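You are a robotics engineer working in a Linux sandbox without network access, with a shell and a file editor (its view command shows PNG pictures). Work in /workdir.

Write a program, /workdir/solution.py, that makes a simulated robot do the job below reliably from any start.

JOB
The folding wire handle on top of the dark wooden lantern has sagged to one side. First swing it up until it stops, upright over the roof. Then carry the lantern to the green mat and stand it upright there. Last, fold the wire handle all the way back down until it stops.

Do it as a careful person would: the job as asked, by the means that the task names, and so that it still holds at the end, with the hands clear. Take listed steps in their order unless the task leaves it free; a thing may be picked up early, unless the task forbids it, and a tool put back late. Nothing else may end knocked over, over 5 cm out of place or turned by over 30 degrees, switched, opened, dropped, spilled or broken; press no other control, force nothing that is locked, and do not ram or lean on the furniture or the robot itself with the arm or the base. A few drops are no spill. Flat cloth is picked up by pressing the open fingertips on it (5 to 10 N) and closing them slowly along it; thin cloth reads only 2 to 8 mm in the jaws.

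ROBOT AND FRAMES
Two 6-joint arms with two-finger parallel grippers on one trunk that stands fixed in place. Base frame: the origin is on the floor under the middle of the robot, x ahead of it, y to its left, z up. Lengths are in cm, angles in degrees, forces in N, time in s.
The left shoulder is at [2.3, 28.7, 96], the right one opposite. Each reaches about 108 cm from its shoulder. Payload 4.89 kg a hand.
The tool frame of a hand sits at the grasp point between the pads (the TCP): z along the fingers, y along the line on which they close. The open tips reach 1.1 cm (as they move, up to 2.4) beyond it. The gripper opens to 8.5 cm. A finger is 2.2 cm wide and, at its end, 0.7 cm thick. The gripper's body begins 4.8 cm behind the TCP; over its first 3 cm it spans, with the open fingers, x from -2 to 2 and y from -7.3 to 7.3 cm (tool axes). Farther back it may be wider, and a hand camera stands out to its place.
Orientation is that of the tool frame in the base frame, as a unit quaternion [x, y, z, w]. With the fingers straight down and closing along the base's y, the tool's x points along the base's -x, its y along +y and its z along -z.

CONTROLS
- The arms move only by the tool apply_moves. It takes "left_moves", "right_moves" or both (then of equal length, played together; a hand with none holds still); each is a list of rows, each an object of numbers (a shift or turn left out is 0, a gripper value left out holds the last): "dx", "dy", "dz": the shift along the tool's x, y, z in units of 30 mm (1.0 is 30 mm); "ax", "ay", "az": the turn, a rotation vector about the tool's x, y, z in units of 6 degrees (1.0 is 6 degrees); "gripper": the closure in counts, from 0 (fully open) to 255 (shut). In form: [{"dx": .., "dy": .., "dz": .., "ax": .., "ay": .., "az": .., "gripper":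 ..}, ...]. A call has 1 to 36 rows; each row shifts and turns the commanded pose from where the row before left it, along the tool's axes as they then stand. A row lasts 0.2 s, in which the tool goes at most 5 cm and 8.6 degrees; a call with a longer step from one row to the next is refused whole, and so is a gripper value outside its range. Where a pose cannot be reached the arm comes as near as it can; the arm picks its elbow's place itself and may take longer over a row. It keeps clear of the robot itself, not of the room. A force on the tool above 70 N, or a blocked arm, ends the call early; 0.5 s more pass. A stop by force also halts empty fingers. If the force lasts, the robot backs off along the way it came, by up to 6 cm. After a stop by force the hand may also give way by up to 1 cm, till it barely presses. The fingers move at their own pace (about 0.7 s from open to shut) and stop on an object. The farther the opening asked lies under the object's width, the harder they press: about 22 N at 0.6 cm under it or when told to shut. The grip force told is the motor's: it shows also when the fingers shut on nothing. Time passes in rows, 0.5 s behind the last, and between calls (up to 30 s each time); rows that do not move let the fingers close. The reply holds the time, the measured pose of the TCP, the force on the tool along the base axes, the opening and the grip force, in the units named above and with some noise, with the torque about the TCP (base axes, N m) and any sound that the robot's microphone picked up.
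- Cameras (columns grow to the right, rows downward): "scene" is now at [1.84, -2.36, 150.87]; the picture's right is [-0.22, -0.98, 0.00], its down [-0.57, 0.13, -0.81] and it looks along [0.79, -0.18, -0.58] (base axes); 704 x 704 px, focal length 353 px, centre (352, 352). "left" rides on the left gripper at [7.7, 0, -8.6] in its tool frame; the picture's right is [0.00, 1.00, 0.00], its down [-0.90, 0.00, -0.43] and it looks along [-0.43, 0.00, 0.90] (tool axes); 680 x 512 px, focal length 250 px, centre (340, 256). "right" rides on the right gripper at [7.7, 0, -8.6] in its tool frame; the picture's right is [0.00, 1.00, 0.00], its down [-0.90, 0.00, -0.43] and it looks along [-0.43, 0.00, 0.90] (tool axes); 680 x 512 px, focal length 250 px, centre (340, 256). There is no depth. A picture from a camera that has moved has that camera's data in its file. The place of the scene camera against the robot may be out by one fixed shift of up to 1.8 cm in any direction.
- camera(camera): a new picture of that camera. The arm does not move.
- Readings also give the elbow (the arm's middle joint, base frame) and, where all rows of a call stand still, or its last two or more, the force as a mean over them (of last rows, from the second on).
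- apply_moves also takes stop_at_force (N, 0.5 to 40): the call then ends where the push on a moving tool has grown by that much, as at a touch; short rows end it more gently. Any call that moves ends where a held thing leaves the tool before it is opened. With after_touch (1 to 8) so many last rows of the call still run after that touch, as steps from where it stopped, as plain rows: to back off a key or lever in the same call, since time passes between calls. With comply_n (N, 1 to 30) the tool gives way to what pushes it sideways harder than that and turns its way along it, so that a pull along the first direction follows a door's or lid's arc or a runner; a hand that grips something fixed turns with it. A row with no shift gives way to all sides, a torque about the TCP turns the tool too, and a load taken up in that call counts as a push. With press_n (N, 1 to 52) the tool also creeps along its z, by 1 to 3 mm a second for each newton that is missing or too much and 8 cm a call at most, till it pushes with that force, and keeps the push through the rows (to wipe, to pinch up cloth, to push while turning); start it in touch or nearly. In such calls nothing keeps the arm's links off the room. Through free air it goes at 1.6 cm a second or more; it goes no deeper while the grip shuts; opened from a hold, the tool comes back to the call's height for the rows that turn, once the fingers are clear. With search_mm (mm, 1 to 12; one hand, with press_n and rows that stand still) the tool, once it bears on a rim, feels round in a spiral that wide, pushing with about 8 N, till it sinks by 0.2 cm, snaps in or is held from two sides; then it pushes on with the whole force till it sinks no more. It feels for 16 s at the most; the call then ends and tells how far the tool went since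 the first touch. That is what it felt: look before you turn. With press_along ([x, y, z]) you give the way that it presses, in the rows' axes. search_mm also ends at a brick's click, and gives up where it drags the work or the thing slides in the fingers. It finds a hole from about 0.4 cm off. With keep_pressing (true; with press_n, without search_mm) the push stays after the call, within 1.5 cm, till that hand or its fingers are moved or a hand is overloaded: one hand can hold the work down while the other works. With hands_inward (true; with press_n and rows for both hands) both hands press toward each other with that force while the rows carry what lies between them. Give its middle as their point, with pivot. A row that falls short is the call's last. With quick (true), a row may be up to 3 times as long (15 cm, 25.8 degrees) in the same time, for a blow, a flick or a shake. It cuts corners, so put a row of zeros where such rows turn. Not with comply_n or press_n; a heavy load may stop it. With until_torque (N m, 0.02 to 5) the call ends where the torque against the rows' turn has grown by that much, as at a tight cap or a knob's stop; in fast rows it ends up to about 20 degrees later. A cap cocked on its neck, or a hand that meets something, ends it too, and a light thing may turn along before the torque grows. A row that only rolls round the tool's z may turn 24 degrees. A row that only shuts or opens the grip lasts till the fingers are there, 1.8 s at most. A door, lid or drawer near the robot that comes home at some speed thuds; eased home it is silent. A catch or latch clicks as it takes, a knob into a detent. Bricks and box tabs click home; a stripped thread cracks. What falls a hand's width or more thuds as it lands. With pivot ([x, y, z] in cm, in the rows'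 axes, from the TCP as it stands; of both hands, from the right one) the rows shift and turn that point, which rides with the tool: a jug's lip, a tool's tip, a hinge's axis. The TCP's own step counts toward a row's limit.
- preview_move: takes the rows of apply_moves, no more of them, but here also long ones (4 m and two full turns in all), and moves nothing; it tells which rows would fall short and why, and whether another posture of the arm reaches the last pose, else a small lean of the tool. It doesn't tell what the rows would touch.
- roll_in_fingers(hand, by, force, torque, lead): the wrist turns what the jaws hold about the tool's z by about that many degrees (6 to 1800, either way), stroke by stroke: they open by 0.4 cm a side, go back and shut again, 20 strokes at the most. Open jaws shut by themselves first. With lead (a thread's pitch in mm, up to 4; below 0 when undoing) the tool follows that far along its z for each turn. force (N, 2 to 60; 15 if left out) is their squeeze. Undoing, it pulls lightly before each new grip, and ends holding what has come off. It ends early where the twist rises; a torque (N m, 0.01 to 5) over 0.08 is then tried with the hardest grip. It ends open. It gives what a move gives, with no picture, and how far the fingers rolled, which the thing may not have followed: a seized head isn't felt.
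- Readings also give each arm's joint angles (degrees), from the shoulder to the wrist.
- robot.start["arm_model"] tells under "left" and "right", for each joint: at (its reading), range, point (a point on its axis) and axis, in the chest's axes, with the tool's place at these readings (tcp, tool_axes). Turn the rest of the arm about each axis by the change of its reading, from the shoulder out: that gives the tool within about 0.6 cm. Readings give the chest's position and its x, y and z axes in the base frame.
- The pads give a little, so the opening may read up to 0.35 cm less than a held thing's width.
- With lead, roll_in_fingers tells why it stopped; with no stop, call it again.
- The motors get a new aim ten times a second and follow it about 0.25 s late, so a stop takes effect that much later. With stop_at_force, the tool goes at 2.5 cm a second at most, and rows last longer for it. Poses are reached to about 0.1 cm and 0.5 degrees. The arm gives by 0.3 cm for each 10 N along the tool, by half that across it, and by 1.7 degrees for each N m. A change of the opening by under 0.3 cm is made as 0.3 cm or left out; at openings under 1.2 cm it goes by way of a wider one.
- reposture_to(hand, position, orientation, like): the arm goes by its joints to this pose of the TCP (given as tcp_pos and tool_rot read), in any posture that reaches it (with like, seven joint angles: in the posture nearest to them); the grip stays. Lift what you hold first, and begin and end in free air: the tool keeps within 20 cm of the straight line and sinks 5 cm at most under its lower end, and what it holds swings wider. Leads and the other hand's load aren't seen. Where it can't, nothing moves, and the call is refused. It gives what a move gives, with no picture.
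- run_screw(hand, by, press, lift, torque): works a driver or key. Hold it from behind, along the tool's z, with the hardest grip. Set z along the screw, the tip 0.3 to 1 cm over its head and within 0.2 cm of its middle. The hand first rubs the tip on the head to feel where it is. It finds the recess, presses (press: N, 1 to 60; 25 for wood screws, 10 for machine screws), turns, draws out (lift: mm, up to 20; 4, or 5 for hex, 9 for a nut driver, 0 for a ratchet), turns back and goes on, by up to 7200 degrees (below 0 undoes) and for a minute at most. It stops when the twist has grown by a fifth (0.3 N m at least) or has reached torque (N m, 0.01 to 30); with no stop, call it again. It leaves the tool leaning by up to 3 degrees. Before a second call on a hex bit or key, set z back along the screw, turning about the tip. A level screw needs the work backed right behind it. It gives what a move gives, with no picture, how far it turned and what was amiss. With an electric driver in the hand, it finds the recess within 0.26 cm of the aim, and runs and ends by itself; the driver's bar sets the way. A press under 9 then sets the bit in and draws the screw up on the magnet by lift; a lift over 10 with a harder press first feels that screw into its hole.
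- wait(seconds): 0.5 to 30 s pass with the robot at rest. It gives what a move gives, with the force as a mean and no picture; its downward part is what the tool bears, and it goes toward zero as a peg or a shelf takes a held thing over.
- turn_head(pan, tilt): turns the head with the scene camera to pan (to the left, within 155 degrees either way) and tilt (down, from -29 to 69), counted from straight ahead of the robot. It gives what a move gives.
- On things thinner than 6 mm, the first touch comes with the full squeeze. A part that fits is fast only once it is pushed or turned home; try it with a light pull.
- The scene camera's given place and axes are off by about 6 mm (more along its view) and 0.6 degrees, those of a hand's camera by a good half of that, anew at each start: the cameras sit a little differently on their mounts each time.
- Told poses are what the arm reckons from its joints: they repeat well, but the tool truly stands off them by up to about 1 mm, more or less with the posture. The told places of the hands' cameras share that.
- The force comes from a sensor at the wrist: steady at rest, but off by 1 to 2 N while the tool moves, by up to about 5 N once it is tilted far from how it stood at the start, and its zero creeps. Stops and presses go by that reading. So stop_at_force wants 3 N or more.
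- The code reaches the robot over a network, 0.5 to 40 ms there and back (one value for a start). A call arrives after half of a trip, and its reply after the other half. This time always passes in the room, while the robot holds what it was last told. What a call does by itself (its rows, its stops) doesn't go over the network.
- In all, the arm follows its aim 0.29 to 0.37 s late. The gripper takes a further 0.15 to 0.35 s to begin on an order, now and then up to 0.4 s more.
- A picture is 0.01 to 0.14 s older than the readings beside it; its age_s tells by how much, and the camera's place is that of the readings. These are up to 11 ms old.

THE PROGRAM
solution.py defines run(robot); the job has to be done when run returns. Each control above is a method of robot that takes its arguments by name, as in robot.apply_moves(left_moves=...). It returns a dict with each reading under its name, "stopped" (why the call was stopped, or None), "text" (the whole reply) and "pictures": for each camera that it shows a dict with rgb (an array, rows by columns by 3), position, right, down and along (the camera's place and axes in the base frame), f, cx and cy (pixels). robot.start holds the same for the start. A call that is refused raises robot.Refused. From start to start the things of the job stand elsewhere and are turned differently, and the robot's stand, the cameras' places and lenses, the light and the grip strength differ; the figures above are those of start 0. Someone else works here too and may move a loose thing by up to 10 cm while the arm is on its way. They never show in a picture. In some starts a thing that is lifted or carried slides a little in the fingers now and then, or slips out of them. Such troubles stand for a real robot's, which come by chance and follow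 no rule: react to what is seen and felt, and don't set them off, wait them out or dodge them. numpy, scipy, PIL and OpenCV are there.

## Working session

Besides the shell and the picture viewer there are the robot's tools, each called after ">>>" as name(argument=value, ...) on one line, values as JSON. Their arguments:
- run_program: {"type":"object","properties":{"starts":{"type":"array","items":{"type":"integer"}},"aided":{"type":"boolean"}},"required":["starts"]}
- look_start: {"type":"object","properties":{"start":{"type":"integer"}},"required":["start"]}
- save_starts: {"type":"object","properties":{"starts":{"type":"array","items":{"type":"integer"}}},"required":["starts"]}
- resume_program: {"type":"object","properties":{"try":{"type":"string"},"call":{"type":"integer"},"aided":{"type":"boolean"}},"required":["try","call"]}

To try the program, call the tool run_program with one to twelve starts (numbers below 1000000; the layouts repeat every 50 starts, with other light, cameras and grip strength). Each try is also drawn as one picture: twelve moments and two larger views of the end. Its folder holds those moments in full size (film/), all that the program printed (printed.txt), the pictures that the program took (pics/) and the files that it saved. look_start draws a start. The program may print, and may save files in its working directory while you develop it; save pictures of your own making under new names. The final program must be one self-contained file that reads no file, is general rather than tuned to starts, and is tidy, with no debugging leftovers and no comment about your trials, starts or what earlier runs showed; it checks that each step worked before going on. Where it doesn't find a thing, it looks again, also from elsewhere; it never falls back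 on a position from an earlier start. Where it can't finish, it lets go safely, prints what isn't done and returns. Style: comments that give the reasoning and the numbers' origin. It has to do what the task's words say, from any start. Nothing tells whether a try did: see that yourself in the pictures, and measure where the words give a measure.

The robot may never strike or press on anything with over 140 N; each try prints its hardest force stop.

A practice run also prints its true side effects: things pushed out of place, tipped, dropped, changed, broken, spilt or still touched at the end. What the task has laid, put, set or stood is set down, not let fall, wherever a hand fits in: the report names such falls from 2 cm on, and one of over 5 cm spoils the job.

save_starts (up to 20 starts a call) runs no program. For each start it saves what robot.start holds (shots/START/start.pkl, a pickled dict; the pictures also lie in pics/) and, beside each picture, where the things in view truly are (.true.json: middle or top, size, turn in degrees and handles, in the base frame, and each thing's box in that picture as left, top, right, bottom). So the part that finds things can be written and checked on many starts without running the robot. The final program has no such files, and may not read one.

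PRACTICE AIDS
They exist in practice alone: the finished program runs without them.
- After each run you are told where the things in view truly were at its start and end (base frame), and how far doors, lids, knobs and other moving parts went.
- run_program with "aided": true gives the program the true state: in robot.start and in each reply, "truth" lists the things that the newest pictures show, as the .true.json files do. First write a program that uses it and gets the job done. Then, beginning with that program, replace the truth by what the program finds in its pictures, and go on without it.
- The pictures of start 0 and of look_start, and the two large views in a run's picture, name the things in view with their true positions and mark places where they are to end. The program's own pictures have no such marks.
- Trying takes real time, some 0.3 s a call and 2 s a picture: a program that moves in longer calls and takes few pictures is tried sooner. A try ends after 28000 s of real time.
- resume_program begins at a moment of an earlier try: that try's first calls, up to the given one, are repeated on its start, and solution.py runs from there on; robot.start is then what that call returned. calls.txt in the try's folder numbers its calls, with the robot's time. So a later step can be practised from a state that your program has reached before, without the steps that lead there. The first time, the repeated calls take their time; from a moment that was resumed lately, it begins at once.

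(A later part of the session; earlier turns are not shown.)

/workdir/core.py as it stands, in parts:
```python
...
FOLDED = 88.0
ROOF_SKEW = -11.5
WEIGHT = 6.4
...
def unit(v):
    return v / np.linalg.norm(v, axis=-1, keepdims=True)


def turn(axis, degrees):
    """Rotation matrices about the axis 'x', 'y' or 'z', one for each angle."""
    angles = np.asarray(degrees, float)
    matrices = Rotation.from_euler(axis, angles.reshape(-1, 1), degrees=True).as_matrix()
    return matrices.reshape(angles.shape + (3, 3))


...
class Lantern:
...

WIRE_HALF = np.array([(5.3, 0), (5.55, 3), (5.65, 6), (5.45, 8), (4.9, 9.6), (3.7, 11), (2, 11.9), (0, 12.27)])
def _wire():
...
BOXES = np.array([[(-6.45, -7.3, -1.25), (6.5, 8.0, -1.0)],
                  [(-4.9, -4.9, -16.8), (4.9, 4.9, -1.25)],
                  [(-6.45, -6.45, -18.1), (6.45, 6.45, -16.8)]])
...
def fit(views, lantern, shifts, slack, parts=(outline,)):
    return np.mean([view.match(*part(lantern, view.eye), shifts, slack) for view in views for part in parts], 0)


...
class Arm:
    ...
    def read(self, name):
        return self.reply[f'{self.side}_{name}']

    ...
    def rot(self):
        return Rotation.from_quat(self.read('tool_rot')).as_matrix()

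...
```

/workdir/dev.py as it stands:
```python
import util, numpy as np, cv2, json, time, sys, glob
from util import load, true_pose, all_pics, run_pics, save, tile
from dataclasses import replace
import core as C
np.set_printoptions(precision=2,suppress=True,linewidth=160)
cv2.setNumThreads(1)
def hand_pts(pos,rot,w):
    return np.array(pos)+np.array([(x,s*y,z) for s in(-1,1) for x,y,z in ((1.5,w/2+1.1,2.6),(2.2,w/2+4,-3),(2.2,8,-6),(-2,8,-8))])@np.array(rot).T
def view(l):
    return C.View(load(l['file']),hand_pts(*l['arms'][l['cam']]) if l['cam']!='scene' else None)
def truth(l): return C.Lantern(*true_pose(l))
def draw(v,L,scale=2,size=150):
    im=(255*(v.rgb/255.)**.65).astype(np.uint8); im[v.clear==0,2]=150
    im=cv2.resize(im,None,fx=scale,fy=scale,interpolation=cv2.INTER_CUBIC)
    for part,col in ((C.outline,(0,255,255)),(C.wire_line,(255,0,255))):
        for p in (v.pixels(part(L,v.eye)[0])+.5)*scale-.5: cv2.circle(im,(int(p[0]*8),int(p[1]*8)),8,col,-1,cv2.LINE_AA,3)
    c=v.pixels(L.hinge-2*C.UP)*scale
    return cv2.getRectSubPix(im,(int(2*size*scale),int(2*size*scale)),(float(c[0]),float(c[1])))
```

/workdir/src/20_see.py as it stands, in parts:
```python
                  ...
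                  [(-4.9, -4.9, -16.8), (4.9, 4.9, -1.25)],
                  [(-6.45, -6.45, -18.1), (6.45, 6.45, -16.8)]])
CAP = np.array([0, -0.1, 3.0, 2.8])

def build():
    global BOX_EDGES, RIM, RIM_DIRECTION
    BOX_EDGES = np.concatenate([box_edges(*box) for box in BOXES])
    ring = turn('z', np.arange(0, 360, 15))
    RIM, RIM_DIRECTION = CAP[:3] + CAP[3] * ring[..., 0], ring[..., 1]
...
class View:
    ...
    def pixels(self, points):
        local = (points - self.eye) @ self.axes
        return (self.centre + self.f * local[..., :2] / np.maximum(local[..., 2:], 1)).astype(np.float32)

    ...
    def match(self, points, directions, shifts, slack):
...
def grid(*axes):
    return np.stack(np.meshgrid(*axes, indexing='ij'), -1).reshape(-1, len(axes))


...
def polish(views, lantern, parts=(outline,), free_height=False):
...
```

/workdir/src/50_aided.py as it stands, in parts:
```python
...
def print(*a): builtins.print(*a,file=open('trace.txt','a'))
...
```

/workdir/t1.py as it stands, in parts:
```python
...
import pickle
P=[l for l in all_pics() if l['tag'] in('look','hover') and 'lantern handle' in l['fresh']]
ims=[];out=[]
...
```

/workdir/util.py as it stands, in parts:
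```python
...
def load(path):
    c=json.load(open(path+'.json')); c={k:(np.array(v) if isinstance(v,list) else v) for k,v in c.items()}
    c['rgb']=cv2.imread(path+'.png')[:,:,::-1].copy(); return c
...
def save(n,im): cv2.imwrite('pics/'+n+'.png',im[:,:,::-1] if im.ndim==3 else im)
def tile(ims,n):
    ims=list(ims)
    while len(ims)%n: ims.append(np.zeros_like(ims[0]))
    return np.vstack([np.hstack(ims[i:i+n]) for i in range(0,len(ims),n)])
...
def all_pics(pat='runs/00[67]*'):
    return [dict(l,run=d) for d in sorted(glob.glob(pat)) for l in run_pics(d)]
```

View /workdir/pics/a.png

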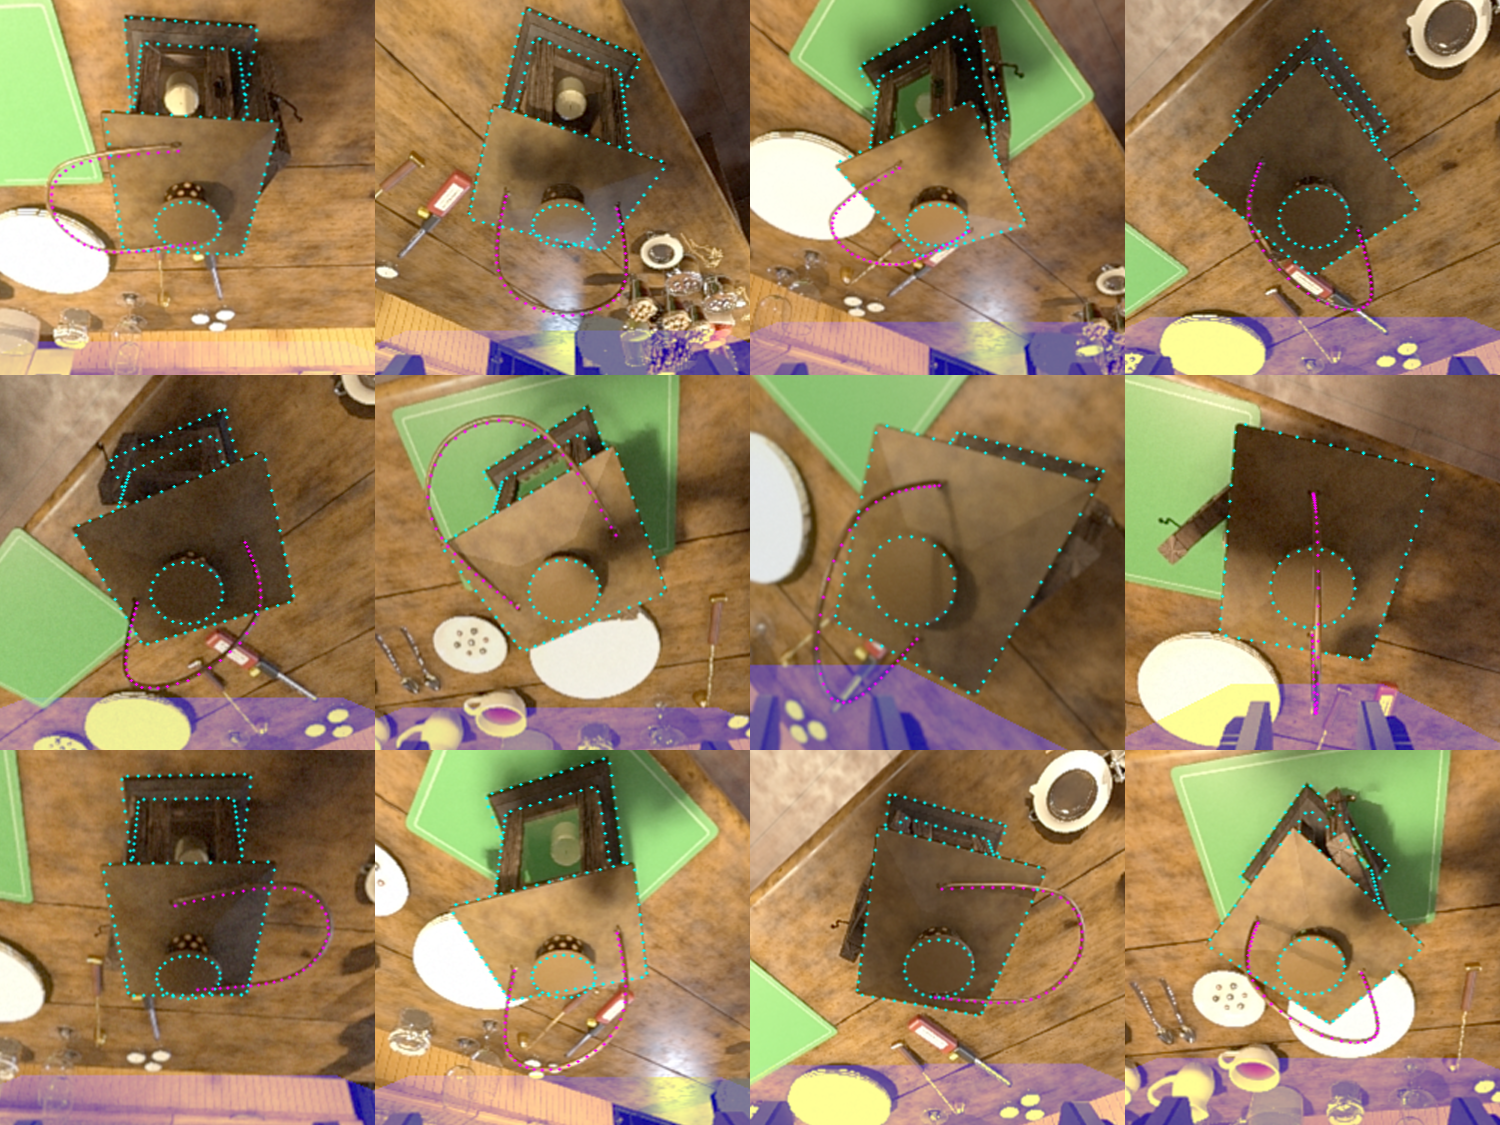

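```bash
cd /workdir; cat > t2.py <<'E'
from dev import *
import pickle
out=pickle.load(open('fits.pkl','rb'))[::2]
V=[view(l) for l,_,_ in out]; Ls=[L for _,L,_ in out]
for v in V: v.rgb=v.rgb[:1]
z=np.zeros((1,3)); C.ROOF_SKEW=-11.3
def tot(parts): return np.mean([C.fit([v],L,z,.05,parts)[0] for v,L in zip(V,Ls)])
def scan(arr,idx,parts,after):
    x0=arr[idx]; xs=x0+np.arange(-4,5)*.06; s=[]
    for x in xs: arr[idx]=x; after(); s.append(tot(parts))
    k=int(np.argmax(np.convolve(np.r_[s[0],s,s[-1]],[1,2,1],'valid'))); arr[idx]=xs[k]; after()
C.WIRE_FULL=np.vstack([C.WIRE_HALF,C.WIRE_HALF[-2::-1]*(-1,1)])
from scipy.interpolate import CubicSpline
def mk():
    h=C.WIRE_FULL; s=np.r_[0,np.cumsum(np.linalg.norm(np.diff(h,axis=0),axis=1))]
    C.WIRE=np.c_[np.zeros(41),CubicSpline(s,h)(np.linspace(0,s[-1],41))]
for it in range(2):
    Ls=[]
    for v,(l,_,_) in zip(V,out):
        Ls.append(C.polish([v],truth(l),free_height=True)[1]); v.blurred={}
    E=np.array([[*((L.hinge-truth(l).hinge)@C.turn('z',L.yaw-11.3)),L.yaw-truth(l).yaw] for (l,_,_),L in zip(out,Ls)]); print(np.median(E,0),E.std(0))
    for idx in np.ndindex(C.BOXES.shape):
        if idx in((1,1,2),(0,0,2),(0,1,2),(2,0,2),(1,0,2)): continue
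        def aft(): C.BOXES[1,0,2]=C.BOXES[2,1,2]; C.build()
        scan(C.BOXES,idx,(C.outline,),aft)
    for i in range(4): scan(C.CAP,i,(C.outline,),C.build)
    for i in range(15): scan(C.WIRE_FULL,(i,1 if 5<=i<=9 else 0),(C.wire_line,),mk)
    print(C.BOXES.reshape(3,6),C.CAP,C.WIRE_FULL.T,tot((C.outline,)),tot((C.wire_line,)))
E
time python3 t2.py
```

```text
[0.03 0.01 0.1  0.  ] [0.41 0.38 0.52 0.43]
[[ -6.45  -7.3   -1.25   6.5    8.    -1.  ]
 [ -4.9   -4.96 -17.04   4.96   4.9   -1.25]
 [ -6.39  -6.45 -18.1    6.45   6.39 -17.04]] [ 0.   -0.1   2.76  2.8 ] [[ 5.54  5.67  5.71  5.51  4.96  3.7   2.    0.   -2.   -3.7  -4.96 -5.57 -5.65 -5.67 -5.54]
 [ 0.    3.    6.    8.    9.6  10.94 11.84 12.27 11.9  11.    9.6   8.    6.    3.    0.  ]] 0.6287571 0.63633895
[-0.    0.02  0.15  0.  ] [0.32 0.37 0.42 0.4 ]
[[ -6.45  -7.3   -1.25   6.5    8.    -1.  ]
 [ -4.96  -4.9  -17.22   4.96   4.84  -1.25]
 [ -6.39  -6.45 -18.1    6.45   6.39 -17.22]] [ 0.   -0.1   2.52  2.8 ] [[ 5.48  5.67  5.71  5.51  4.96  3.7   2.    0.   -2.   -3.7  -5.02 -5.51 -5.71 -5.73 -5.66]
 [ 0.    3.    6.    8.    9.6  10.94 11.9  12.33 11.9  11.    9.6   8.    6.    3.    0.  ]] 0.6558885 0.64103234
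real	0m18.124s
user	0m17.503s
sys	0m0.764s
```

```bash
cd /workdir; python3 - <<'E'
s=open('src/10_head.py').read()
s=s.replace("ROOF_SKEW = -11.5","ROOF_SKEW = -11.3")
s=s[:s.index("WIRE_HALF =")]+'''WIRE_HALF = np.array([(5.55, 0), (5.7, 3), (5.7, 6), (5.5, 8), (5.0, 9.6), (3.7, 11), (2, 11.9), (0, 12.3)])
from scipy.interpolate import CubicSpline
def _wire():
    h = np.vstack([WIRE_HALF, WIRE_HALF[-2::-1] * (-1, 1)])
    s = np.r_[0, np.cumsum(np.linalg.norm(np.diff(h, axis=0), axis=1))]
    return np.c_[np.zeros(41), CubicSpline(s, h)(np.linspace(0, s[-1], 41))]
WIRE = _wire()
'''
open('src/10_head.py','w').write(s)
s=open('src/20_see.py').read()
s=s.replace("-16.8","-17.3").replace("3.0, 2.8]","2.5, 2.8]").replace("(-6.45, -6.45, -18.1), (6.45, 6.45,","(-6.4, -6.4, -18.1), (6.4, 6.4,")
s+='''

def search(view, middles, step, count):
    """The best-fitting body poses within 6 cm of any of the middles, best first."""
    steps = np.arange(-6 + step / 2, 6, step)
    shifts, found = grid(steps, steps, [0]), []
    for middle in middles:
        for yaw in np.arange(0, 180, 6 * step):
            scores = fit([view], Lantern(middle, yaw, 0), shifts, 0.5 * step)
            found.append((scores.max(), Lantern(middle + shifts[scores.argmax()], yaw, 0)))
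    distinct = []
    for _, lantern in sorted(found, key=lambda f: -f[0]):
        if len(distinct) < count and all(np.linalg.norm(lantern.hinge - d.hinge) > 3
                                         or abs((lantern.yaw - d.yaw + 90) % 180 - 90) > 20 for d in distinct):
            distinct.append(lantern)
    return sorted((polish([view], d) for d in distinct), key=lambda f: -f[0])


def find_handle(views, lanterns):
    angles = np.arange(-FOLDED, FOLDED + 1)
    shifts = grid(*[(-0.1, 0, 0.1)] * 3)
    scores = [np.mean([fit([v], replace(l, angle=a), shifts, 0.05, (wire_line,)).max() for v, l in zip(views, lanterns)]) for a in angles]
    return np.array(scores), angles
'''
open('src/20_see.py','w').write(s)
E
cat src/10_head.py src/20_see.py src/30_arm.py > core.py; python3 t2.py | tail -5
cat > t3.py <<'E'
from dev import *
for l in all_pics():
    if l['tag'] in ('park','end') and l['cam'] in sys.argv[1:]:
        v=view(l); T=truth(l); t=time.time()
        r=C.search(v,C.grid(np.arange(70,107,12),np.arange(-42,43,12),[93.1]),1,6)
        ok=[np.linalg.norm(L.hinge-T.hinge)<6 for s,L in r]
        print(l['run'][9:],l['tag'],l['cam'],'rank',ok.index(True) if any(ok) else None,'%.2f'%max([s for (s,L),o in zip(r,ok) if o]+[0]),'false %.2f'%max([s for (s,L),o in zip(r,ok) if not o]+[0]),(r[0][1].hinge-T.hinge)[:2],round((r[0][1].yaw-T.yaw+90)%180-90),round(time.time()-t,1))
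E
export OMP_NUM_THREADS=1; python3 t3.py scene > o1.txt & python3 t3.py left > o2.txt; wait; cat o1.txt; grep park o2.txt
```

```text
[0.02 0.01 0.25 0.  ] [0.3  0.36 0.4  0.37]
[[ -6.45  -7.3   -1.25   6.5    8.    -1.  ]
 [ -4.96  -4.84 -17.54   4.84   4.84  -1.25]
 [ -6.4   -6.46 -18.1    6.4    6.4  -17.54]] [ 0.   -0.04  2.44  2.8 ] [[ 5.49  5.64  5.7   5.5   4.88  3.7   2.    0.   -2.   -3.7  -5.   -5.56 -5.76 -5.76 -5.61]
 [ 0.    3.    6.    8.    9.6  10.88 11.84 12.24 11.84 10.88  9.6   8.    6.    3.    0.  ]] 0.67238355 0.6214173
start0 park scene rank 0 0.46 false 0.30 [ 0.95 -0.  ] 1 0.9
start0 end scene rank 0 0.56 false 0.00 [ 2.35 -0.25] 0 0.9
start12 park scene rank 0 0.53 false 0.29 [-1.4 -0.6] -3 0.9
start12 end scene rank 0 0.47 false 0.30 [-0.6  0.3] 1 0.9
start14 park scene rank 0 0.56 false 0.28 [-0.6  -0.35] -1 0.9
start14 end scene rank 0 0.55 false 0.24 [-0.2  0.1] 1 0.9
start3 park scene rank 0 0.50 false 0.30 [ 0.7 -0.1] 0 0.9
start3 end scene rank 0 0.47 false 0.32 [ 0.75 -0.05] -1 0.9
start1 park scene rank 0 0.51 false 0.29 [-0.7 -0.1] -2 0.9
start1 end scene rank 0 0.55 false 0.00 [ 0.6  -0.05] 1 0.9
start10 park scene rank 0 0.54 false 0.26 [2.65 0.45] 0 0.9
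start10 end scene rank 0 0.55 false 0.24 [3.2  0.05] -1 0.9
start15 park scene rank 0 0.51 false 0.27 [ 1.6  -2.15] 0 0.9
start15 end scene rank 0 0.52 false 0.28 [ 2.25 -2.05] 0 0.9
start17 park scene rank 0 0.56 false 0.27 [0.7 0.3] 0 0.9
start17 end scene rank 0 0.62 false 0.28 [1.4 0.2] 0 0.9
start18 park scene rank 0 0.44 false 0.28 [-0.75  1.65] 0 0.9
start18 end scene rank 0 0.57 false 0.26 [-0.35  2.  ] -1 0.9
start2 park scene rank 0 0.50 false 0.26 [-2.05 -1.  ] -1 0.9
start2 end scene rank 0 0.52 false 0.27 [-1.5  -0.95] 0 0.9
start4 park scene rank 0 0.41 false 0.28 [-3.8  0.5] -3 0.9
start4 end scene rank 0 0.50 false 0.30 [-2.25  1.85] 0 0.9
start5 park scene rank 0 0.62 false 0.31 [-1.4 -0.3] 1 0.9
start5 end scene rank 0 0.60 false 0.31 [-0.25 -0.2 ] 1 0.9
start6 park scene rank 0 0.53 false 0.27 [-1.25 -0.5 ] 0 0.9
start6 end scene rank 0 0.44 false 0.00 [-0.95  0.55] 90 0.9
start7 park scene rank 0 0.58 false 0.26 [-0.65  0.5 ] -2 0.9
start7 end scene rank 0 0.54 false 0.30 [-0.45  0.25] 0 0.9
start8 park scene rank 0 0.53 false 0.26 [-0.1   0.55] 0 0.9
start8 end scene rank 0 0.52 false 0.24 [1.1 0.7] 0 0.9
start9 park scene rank 0 0.51 false 0.27 [-0.15  0.3 ] 0 0.9
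start9 end scene rank 0 0.50 false 0.25 [ 0.25 -0.05] -1 0.9
start0 park left rank 0 0.58 false 0.30 [0.05 0.3 ] 1 0.9
start12 park left rank None 0.00 false 0.33 [ 10.15 -45.05] -7 0.9
start14 park left rank None 0.00 false 0.32 [ 19.15 -36.5 ] 38 1.0
start3 park left rank None 0.00 false 0.34 [ 21.8 -40.6] 36 1.0
start1 park left rank None 0.00 false 0.34 [ 22.9 -43.6] 70 1.0
start10 park left rank 0 0.37 false 0.35 [1.1  1.75] 3 1.0
start15 park left rank 0 0.58 false 0.32 [0.95 0.1 ] 1 1.0
start17 park left rank None 0.00 false 0.35 [ 17.6  -43.15] 62 1.0
start18 park left rank 0 0.45 false 0.34 [-0.15  0.1 ] -88 1.0
start2 park left rank 0 0.57 false 0.00 [ 1.95 -2.4 ] -1 1.0
start4 park left rank None 0.00 false 0.35 [  9.6  -46.15] -6 1.0
start5 park left rank 0 0.56 false 0.35 [ 0.55 -0.4 ] -2 1.0
start6 park left rank None 0.00 false 0.32 [ -9.45 -34.55] -49 1.0
start7 park left rank 0 0.54 false 0.34 [ 0.4 -0.6] 2 1.0
start8 park left rank None 0.00 false 0.38 [ 19.3  -39.45] 51 1.0
start9 park left rank 0 0.44 false 0.31 [ 0.45 -0.4 ] 2 1.0
```

```bash
cd /workdir; sed -i 's/-17\.3/-17.5/g' src/20_see.py; sed -i 's/(3.7, 11), (2, 11.9), (0, 12.3)/(3.7, 10.95), (2, 11.88), (0, 12.27)/' src/10_head.py; cat src/10_head.py src/20_see.py src/30_arm.py > core.py
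cat > t4.py <<'E'
from dev import *
rng=np.random.default_rng(0); R=[]
for l in all_pics():
    if l['tag']==sys.argv[1] and 'lantern handle' in l['fresh']:
        v=view(l); T=truth(l); t=time.time()
        r=C.search(v,T.hinge+np.r_[rng.uniform(-6,6,2),0]+C.grid((-6,6),(-6,6),[0]),.75,6)
        ok=[np.linalg.norm(L.hinge-T.hinge)<2 and abs((L.yaw-T.yaw+90)%180-90)<5 for s,L in r]
        L=r[0][1]; L=replace(L,yaw=T.yaw+(L.yaw-T.yaw+90)%180-90)
        s1,L1=C.polish([v],L,free_height=True); s2,L2=C.polish([v],replace(L,yaw=L.yaw+180),free_height=True)
        s0,L0=C.polish([v],L)
        sc,an=C.find_handle([v],[L1]); a=an[sc.argmax()]
        row=[ok[0],s1,max([s for (s,L),o in zip(r,ok) if not o]+[0]),s1-s2,np.linalg.norm(L0.hinge-T.hinge),np.linalg.norm((L1.hinge-T.hinge)[:2]),L1.hinge[2]-T.hinge[2],a-T.angle,sc.max(),sc[abs(an-T.angle)>15].max(),time.time()-t]
        R.append(row)
        if not ok[0] or abs(a-T.angle)>3 or s1<s2 or row[4]>1: print(l['file'],T.angle,np.array(row))
R=np.array(R); print('ok s1 false flip err0 err1 dz dang wire wirefalse t'); print(np.percentile(R,[0,5,50,95,100],axis=0))
E
export OMP_NUM_THREADS=1; python3 t4.py look > o1.txt & python3 t4.py hover > o2.txt; wait; cat o1.txt o2.txt
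```

```text
runs/006_start3/pics/054_right -6.9 [  0.     0.37   0.43  -0.07   7.81   7.45  -1.55 -67.1    0.17   0.17   0.31]
runs/007_start17/pics/007_left 88.0 [1.   0.61 0.32 0.15 1.09 0.62 0.55 0.   0.58 0.18 0.36]
runs/007_start18/pics/034_left 0.9 [ 0.    0.42  0.4   0.05 16.34 16.35 -0.3   3.1   0.51  0.24  0.3 ]
runs/007_start18/pics/060_right -6.3 [ 0.    0.52  0.5   0.07  7.74  7.77 -0.25 10.3   0.27  0.23  0.3 ]
ok s1 false flip err0 err1 dz dang wire wirefalse t
[[  0.     0.37   0.23  -0.07   0.05   0.05  -1.55 -67.1    0.17   0.08   0.29]
 [  1.     0.54   0.28   0.08   0.1    0.09  -0.4   -1.49   0.47   0.12   0.3 ]
 [  1.     0.65   0.36   0.14   0.44   0.43   0.15   0.     0.67   0.24   0.34]
 [  1.     0.77   0.43   0.23   0.9    0.85   0.85   1.49   0.89   0.46   0.37]
 [  1.     0.8    0.5    0.26  16.34  16.35   1.3   10.3    0.96   0.63   0.43]]
runs/006_start0/pics/015_right 88.0 [1.   0.63 0.36 0.17 1.01 0.58 0.75 0.   0.58 0.27 0.39]
runs/006_start0/pics/036_right -1.2 [ 0.    0.5   0.47 -0.05 17.27 17.18  0.5  -2.8   0.23  0.23  0.29]
runs/006_start14/pics/013_left 88.0 [   0.      0.51    0.35    0.07    0.38    0.11    0.5  -168.      0.35    0.35    0.35]
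runs/006_start3/pics/014_left 88.0 [  0.     0.39   0.36  -0.01  10.35  10.3   -0.3  -59.     0.45   0.45   0.38]
runs/007_start10/pics/013_left 88.0 [  0.     0.24   0.24  -0.02   2.4    2.07   0.45 -50.     0.21   0.21   0.39]
runs/007_start15/pics/013_left 88.0 [1.   0.65 0.26 0.13 1.14 0.19 1.15 0.   0.63 0.36 0.38]
runs/007_start6/pics/061_right 2.4 [ 0.    0.34  0.44 -0.08  5.73  5.73 -0.4  17.6   0.28  0.28  0.29]
ok s1 false flip err0 err1 dz dang wire wirefalse t
[[   0.      0.24    0.23   -0.08    0.01    0.06   -0.4  -168.      0.21    0.1     0.27]
 [   0.      0.46    0.25   -0.01    0.09    0.12   -0.31  -16.96    0.33    0.14    0.29]
 [   1.      0.66    0.35    0.15    0.42    0.4     0.25    0.      0.7     0.27    0.32]
 [   1.      0.8     0.46    0.21    3.4     3.17    0.95    1.02    0.91    0.43    0.39]
 [   1.      0.82    0.48    0.23   17.27   17.18    1.15   17.6     0.93    0.47    0.39]]
```

```bash
cd /workdir; cat > t5.py <<'E'
from dev import *
F=[x.split()[0] for f in('o1.txt','o2.txt') for x in open(f) if x.startswith('runs') and float(x.split('[')[1].split()[0])==0]
ims=[]
for l in all_pics():
    if l['file'] in F:
        v=view(l); T=truth(l); s,L=C.polish([v],T,free_height=True)
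        print(l['file'],round(s,2),L.hinge-T.hinge,round(T.yaw),[round(float(C.fit([v],replace(T,yaw=T.yaw+k),C.grid(*[np.arange(-1.5,1.6,.75)]*2,[0]),.375).max()),2) for k in(0,180)])
        ims.append(draw(v,L,1,180))
save('a',tile(ims,4))
E
python3 t5.py
```

```text
runs/006_start0/pics/036_right 0.65 [-0.55 -0.25  0.95] -85 [0.44, 0.43]
runs/006_start14/pics/013_left 0.74 [-0.2  -0.05  0.25] -1 [0.65, 0.42]
runs/006_start3/pics/014_left 0.68 [-0.1  -0.1   0.55] -7 [0.54, 0.44]
runs/006_start3/pics/054_right 0.57 [ 0.15  0.   -0.3 ] -5 [0.59, 0.48]
runs/007_start10/pics/013_left 0.65 [-0.15  0.2   0.9 ] -7 [0.4, 0.4]
runs/007_start18/pics/034_left 0.57 [-0.1   0.25  0.7 ] -52 [0.57, 0.47]
runs/007_start18/pics/060_right 0.71 [ 0.5   0.25 -0.2 ] -57 [0.56, 0.48]
runs/007_start6/pics/061_right 0.78 [-0.55  0.3   0.85] -116 [0.6, 0.61]
```

View /workdir/pics/a.png

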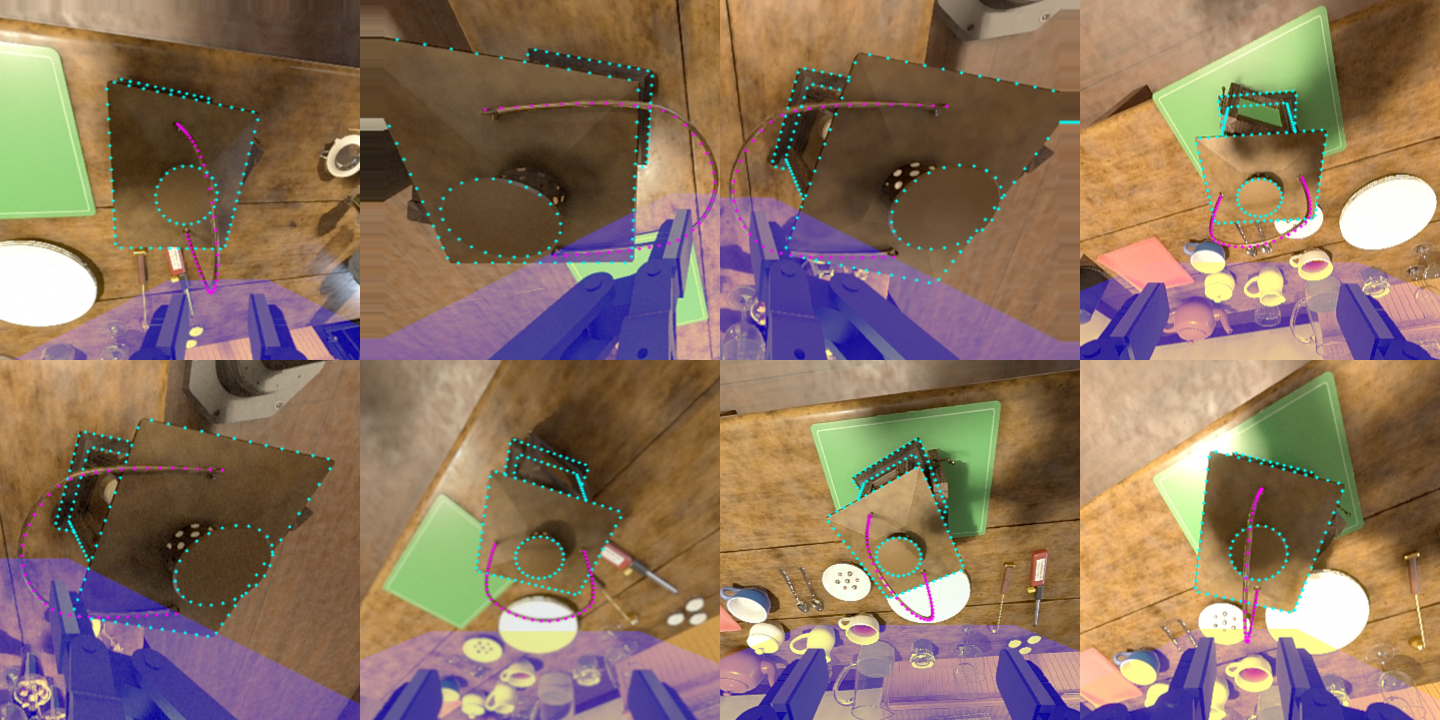

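```bash
cd /workdir; cat > t6.py <<'E'
from dev import *
import pickle
def tips(w,tip=1.1,th=0.7,hw=1.1):
    segs=[((hw,0,-2.0),(hw,0,tip)),((hw,th,-2.0),(hw,th,tip)),((-hw,0,-2.0),(-hw,0,tip)),((hw,0,tip),(-hw,0,tip)),((hw,0,tip),(hw,th,tip))][1:]
    P=[];D=[]
    for s in(-1,1):
        for a,b in np.array(segs):
            n=int(np.linalg.norm(b-a)/.2)
            for k in range(n): P.append((a+(b-a)*(k+.5)/n+(0,w/2,0))*(1,s,1)); D.append(C.unit(b-a)*(1,s,1))
    return np.array(P),np.array(D)
def calib(v,pos,rot,w,**k):
    P,D=tips(w,**k); e=np.zeros(3); rot=np.array(rot)
    for step,n in ((.2,7),(.08,3),(.03,3),(.03,3)):
        g=e+C.grid(*[step*np.arange(-n,n+1)]*3); s=v.match(P@rot.T+pos,D@rot.T,g@rot.T,step/2); e=g[s.argmax()]
    return s.max(),e
if __name__=='__main__':
  ims=[];R=[];cal={}
  A=[l for l in all_pics() if l['cam']!='scene']
  for l in A:
    if l['tag'] in('look','park'):
        v=view(l); pos,rot,w=l['arms'][l['cam']]; s,e=calib(v,pos,rot,8.5); k=(l['run'],l['cam'])
        cal.setdefault(k,[]).append([s,*e])
        if len(cal[k])==1 and len(ims)<6:
            im=cv2.resize((255*(v.rgb/255.)**.6).astype(np.uint8),None,fx=2,fy=2,interpolation=cv2.INTER_CUBIC)
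            for p in (v.pixels((tips(8.5)[0]+e)@np.array(rot).T+pos)+.5)*2-.5: cv2.circle(im,(int(p[0]*8),int(p[1]*8)),6,(0,255,255),-1,cv2.LINE_AA,3)
            ims.append(im[530:830,330:1030])
  save('a',tile(ims,2))
  for k,c in list(cal.items())[::3]: c=np.array(c); print(k,c[0],np.median(c,0),c.std(0))
  print('park vs median',np.abs([np.array(c[0])-np.median(c,0) for c in cal.values()]).max(0),'min score',min(x[0] for c in cal.values() for x in c))
  for l in A:
    if l['tag'] in('look','hover') and 'lantern handle' in l['fresh']:
        T=truth(l); s,L=C.polish([view(l)],T,free_height=True); rot=np.array(l['arms'][l['cam']][1]); e=np.median(cal[l['run'],l['cam']],0)[1:]
        d=(L.hinge-T.hinge)@rot; R.append([l['tag']=='hover',*d,*(d-e),*(rot@(d-e))])
  R=np.array(R)
  for h in(0,1): print(np.percentile(R[R[:,0]==h,1:],[2,16,50,84,98],axis=0))
E
python3 t6.py
```

```text
('runs/006_start0', 'left') [ 0.27  1.79 -1.53  1.65] [ 0.2   1.37 -1.17  0.75] [0.06 0.26 1.11 0.83]
('runs/006_start12', 'right') [ 0.18  1.51 -0.2   0.98] [0.15 1.45 0.   0.53] [0.04 0.15 0.87 1.  ]
('runs/006_start3', 'left') [0.43 1.27 0.25 1.82] [ 0.16  1.2  -0.85  1.06] [0.11 0.2  0.58 0.36]
('runs/007_start1', 'right') [0.28 1.67 1.27 1.82] [ 0.16  1.37 -0.05  1.29] [0.06 0.16 0.65 0.36]
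('runs/007_start15', 'left') [ 0.28  1.17 -0.2   1.82] [0.17 1.28 0.8  0.27] [0.07 0.29 0.79 1.12]
('runs/007_start17', 'right') [0.3  1.48 1.4  1.79] [0.19 1.25 0.18 1.42] [0.07 0.28 0.94 0.74]
('runs/007_start2', 'left') [ 0.2   1.48 -1.17  1.82] [ 0.17  1.48 -0.85  1.51] [0.04 0.35 1.3  1.01]
('runs/007_start4', 'right') [0.34 1.45 1.2  1.79] [0.13 1.45 1.01 1.25] [0.08 0.31 1.21 0.34]
('runs/007_start6', 'left') [ 0.27  1.29 -1.29  1.11] [0.19 1.48 1.33 1.11] [0.05 0.19 1.42 0.55]
('runs/007_start7', 'right') [0.3  1.82 0.79 1.82] [0.2  1.45 0.35 1.5 ] [0.07 0.32 0.22 0.35]
('runs/007_start9', 'left') [ 0.18  0.8  -1.4   1.36] [0.18 1.12 1.31 0.5 ] [0.07 0.37 1.15 0.79]
park vs median [0.34 0.6  2.74 1.55] min score 0.060578153
[[-0.69 -0.61 -1.   -2.01 -1.54 -2.41 -0.61 -2.01  0.7 ]
 [-0.45 -0.25 -0.69 -1.75 -1.26 -1.69  0.2  -1.31  1.22]
 [-0.15  0.05 -0.1  -1.51 -0.07 -1.14  0.71 -0.19  1.77]
 [ 0.21  0.26  0.38 -1.18  0.69 -0.6   1.22  0.6   2.11]
 [ 0.4   0.53  0.67 -0.91  1.68  0.02  1.74  0.97  3.01]]
[[-0.53 -0.61 -1.06 -1.75 -1.59 -2.48 -1.54 -2.16  0.35]
 [-0.39 -0.25 -0.86 -1.63 -1.26 -1.85 -0.4  -1.43  0.87]
 [ 0.    0.04 -0.23 -1.35 -0.1  -1.35  0.58 -0.28  1.62]
 [ 0.31  0.33  0.12 -1.08  0.64 -0.84  1.12  1.08  2.08]
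 [ 0.49  0.61  0.41 -0.7   0.9  -0.07  1.44  1.61  2.54]]
```

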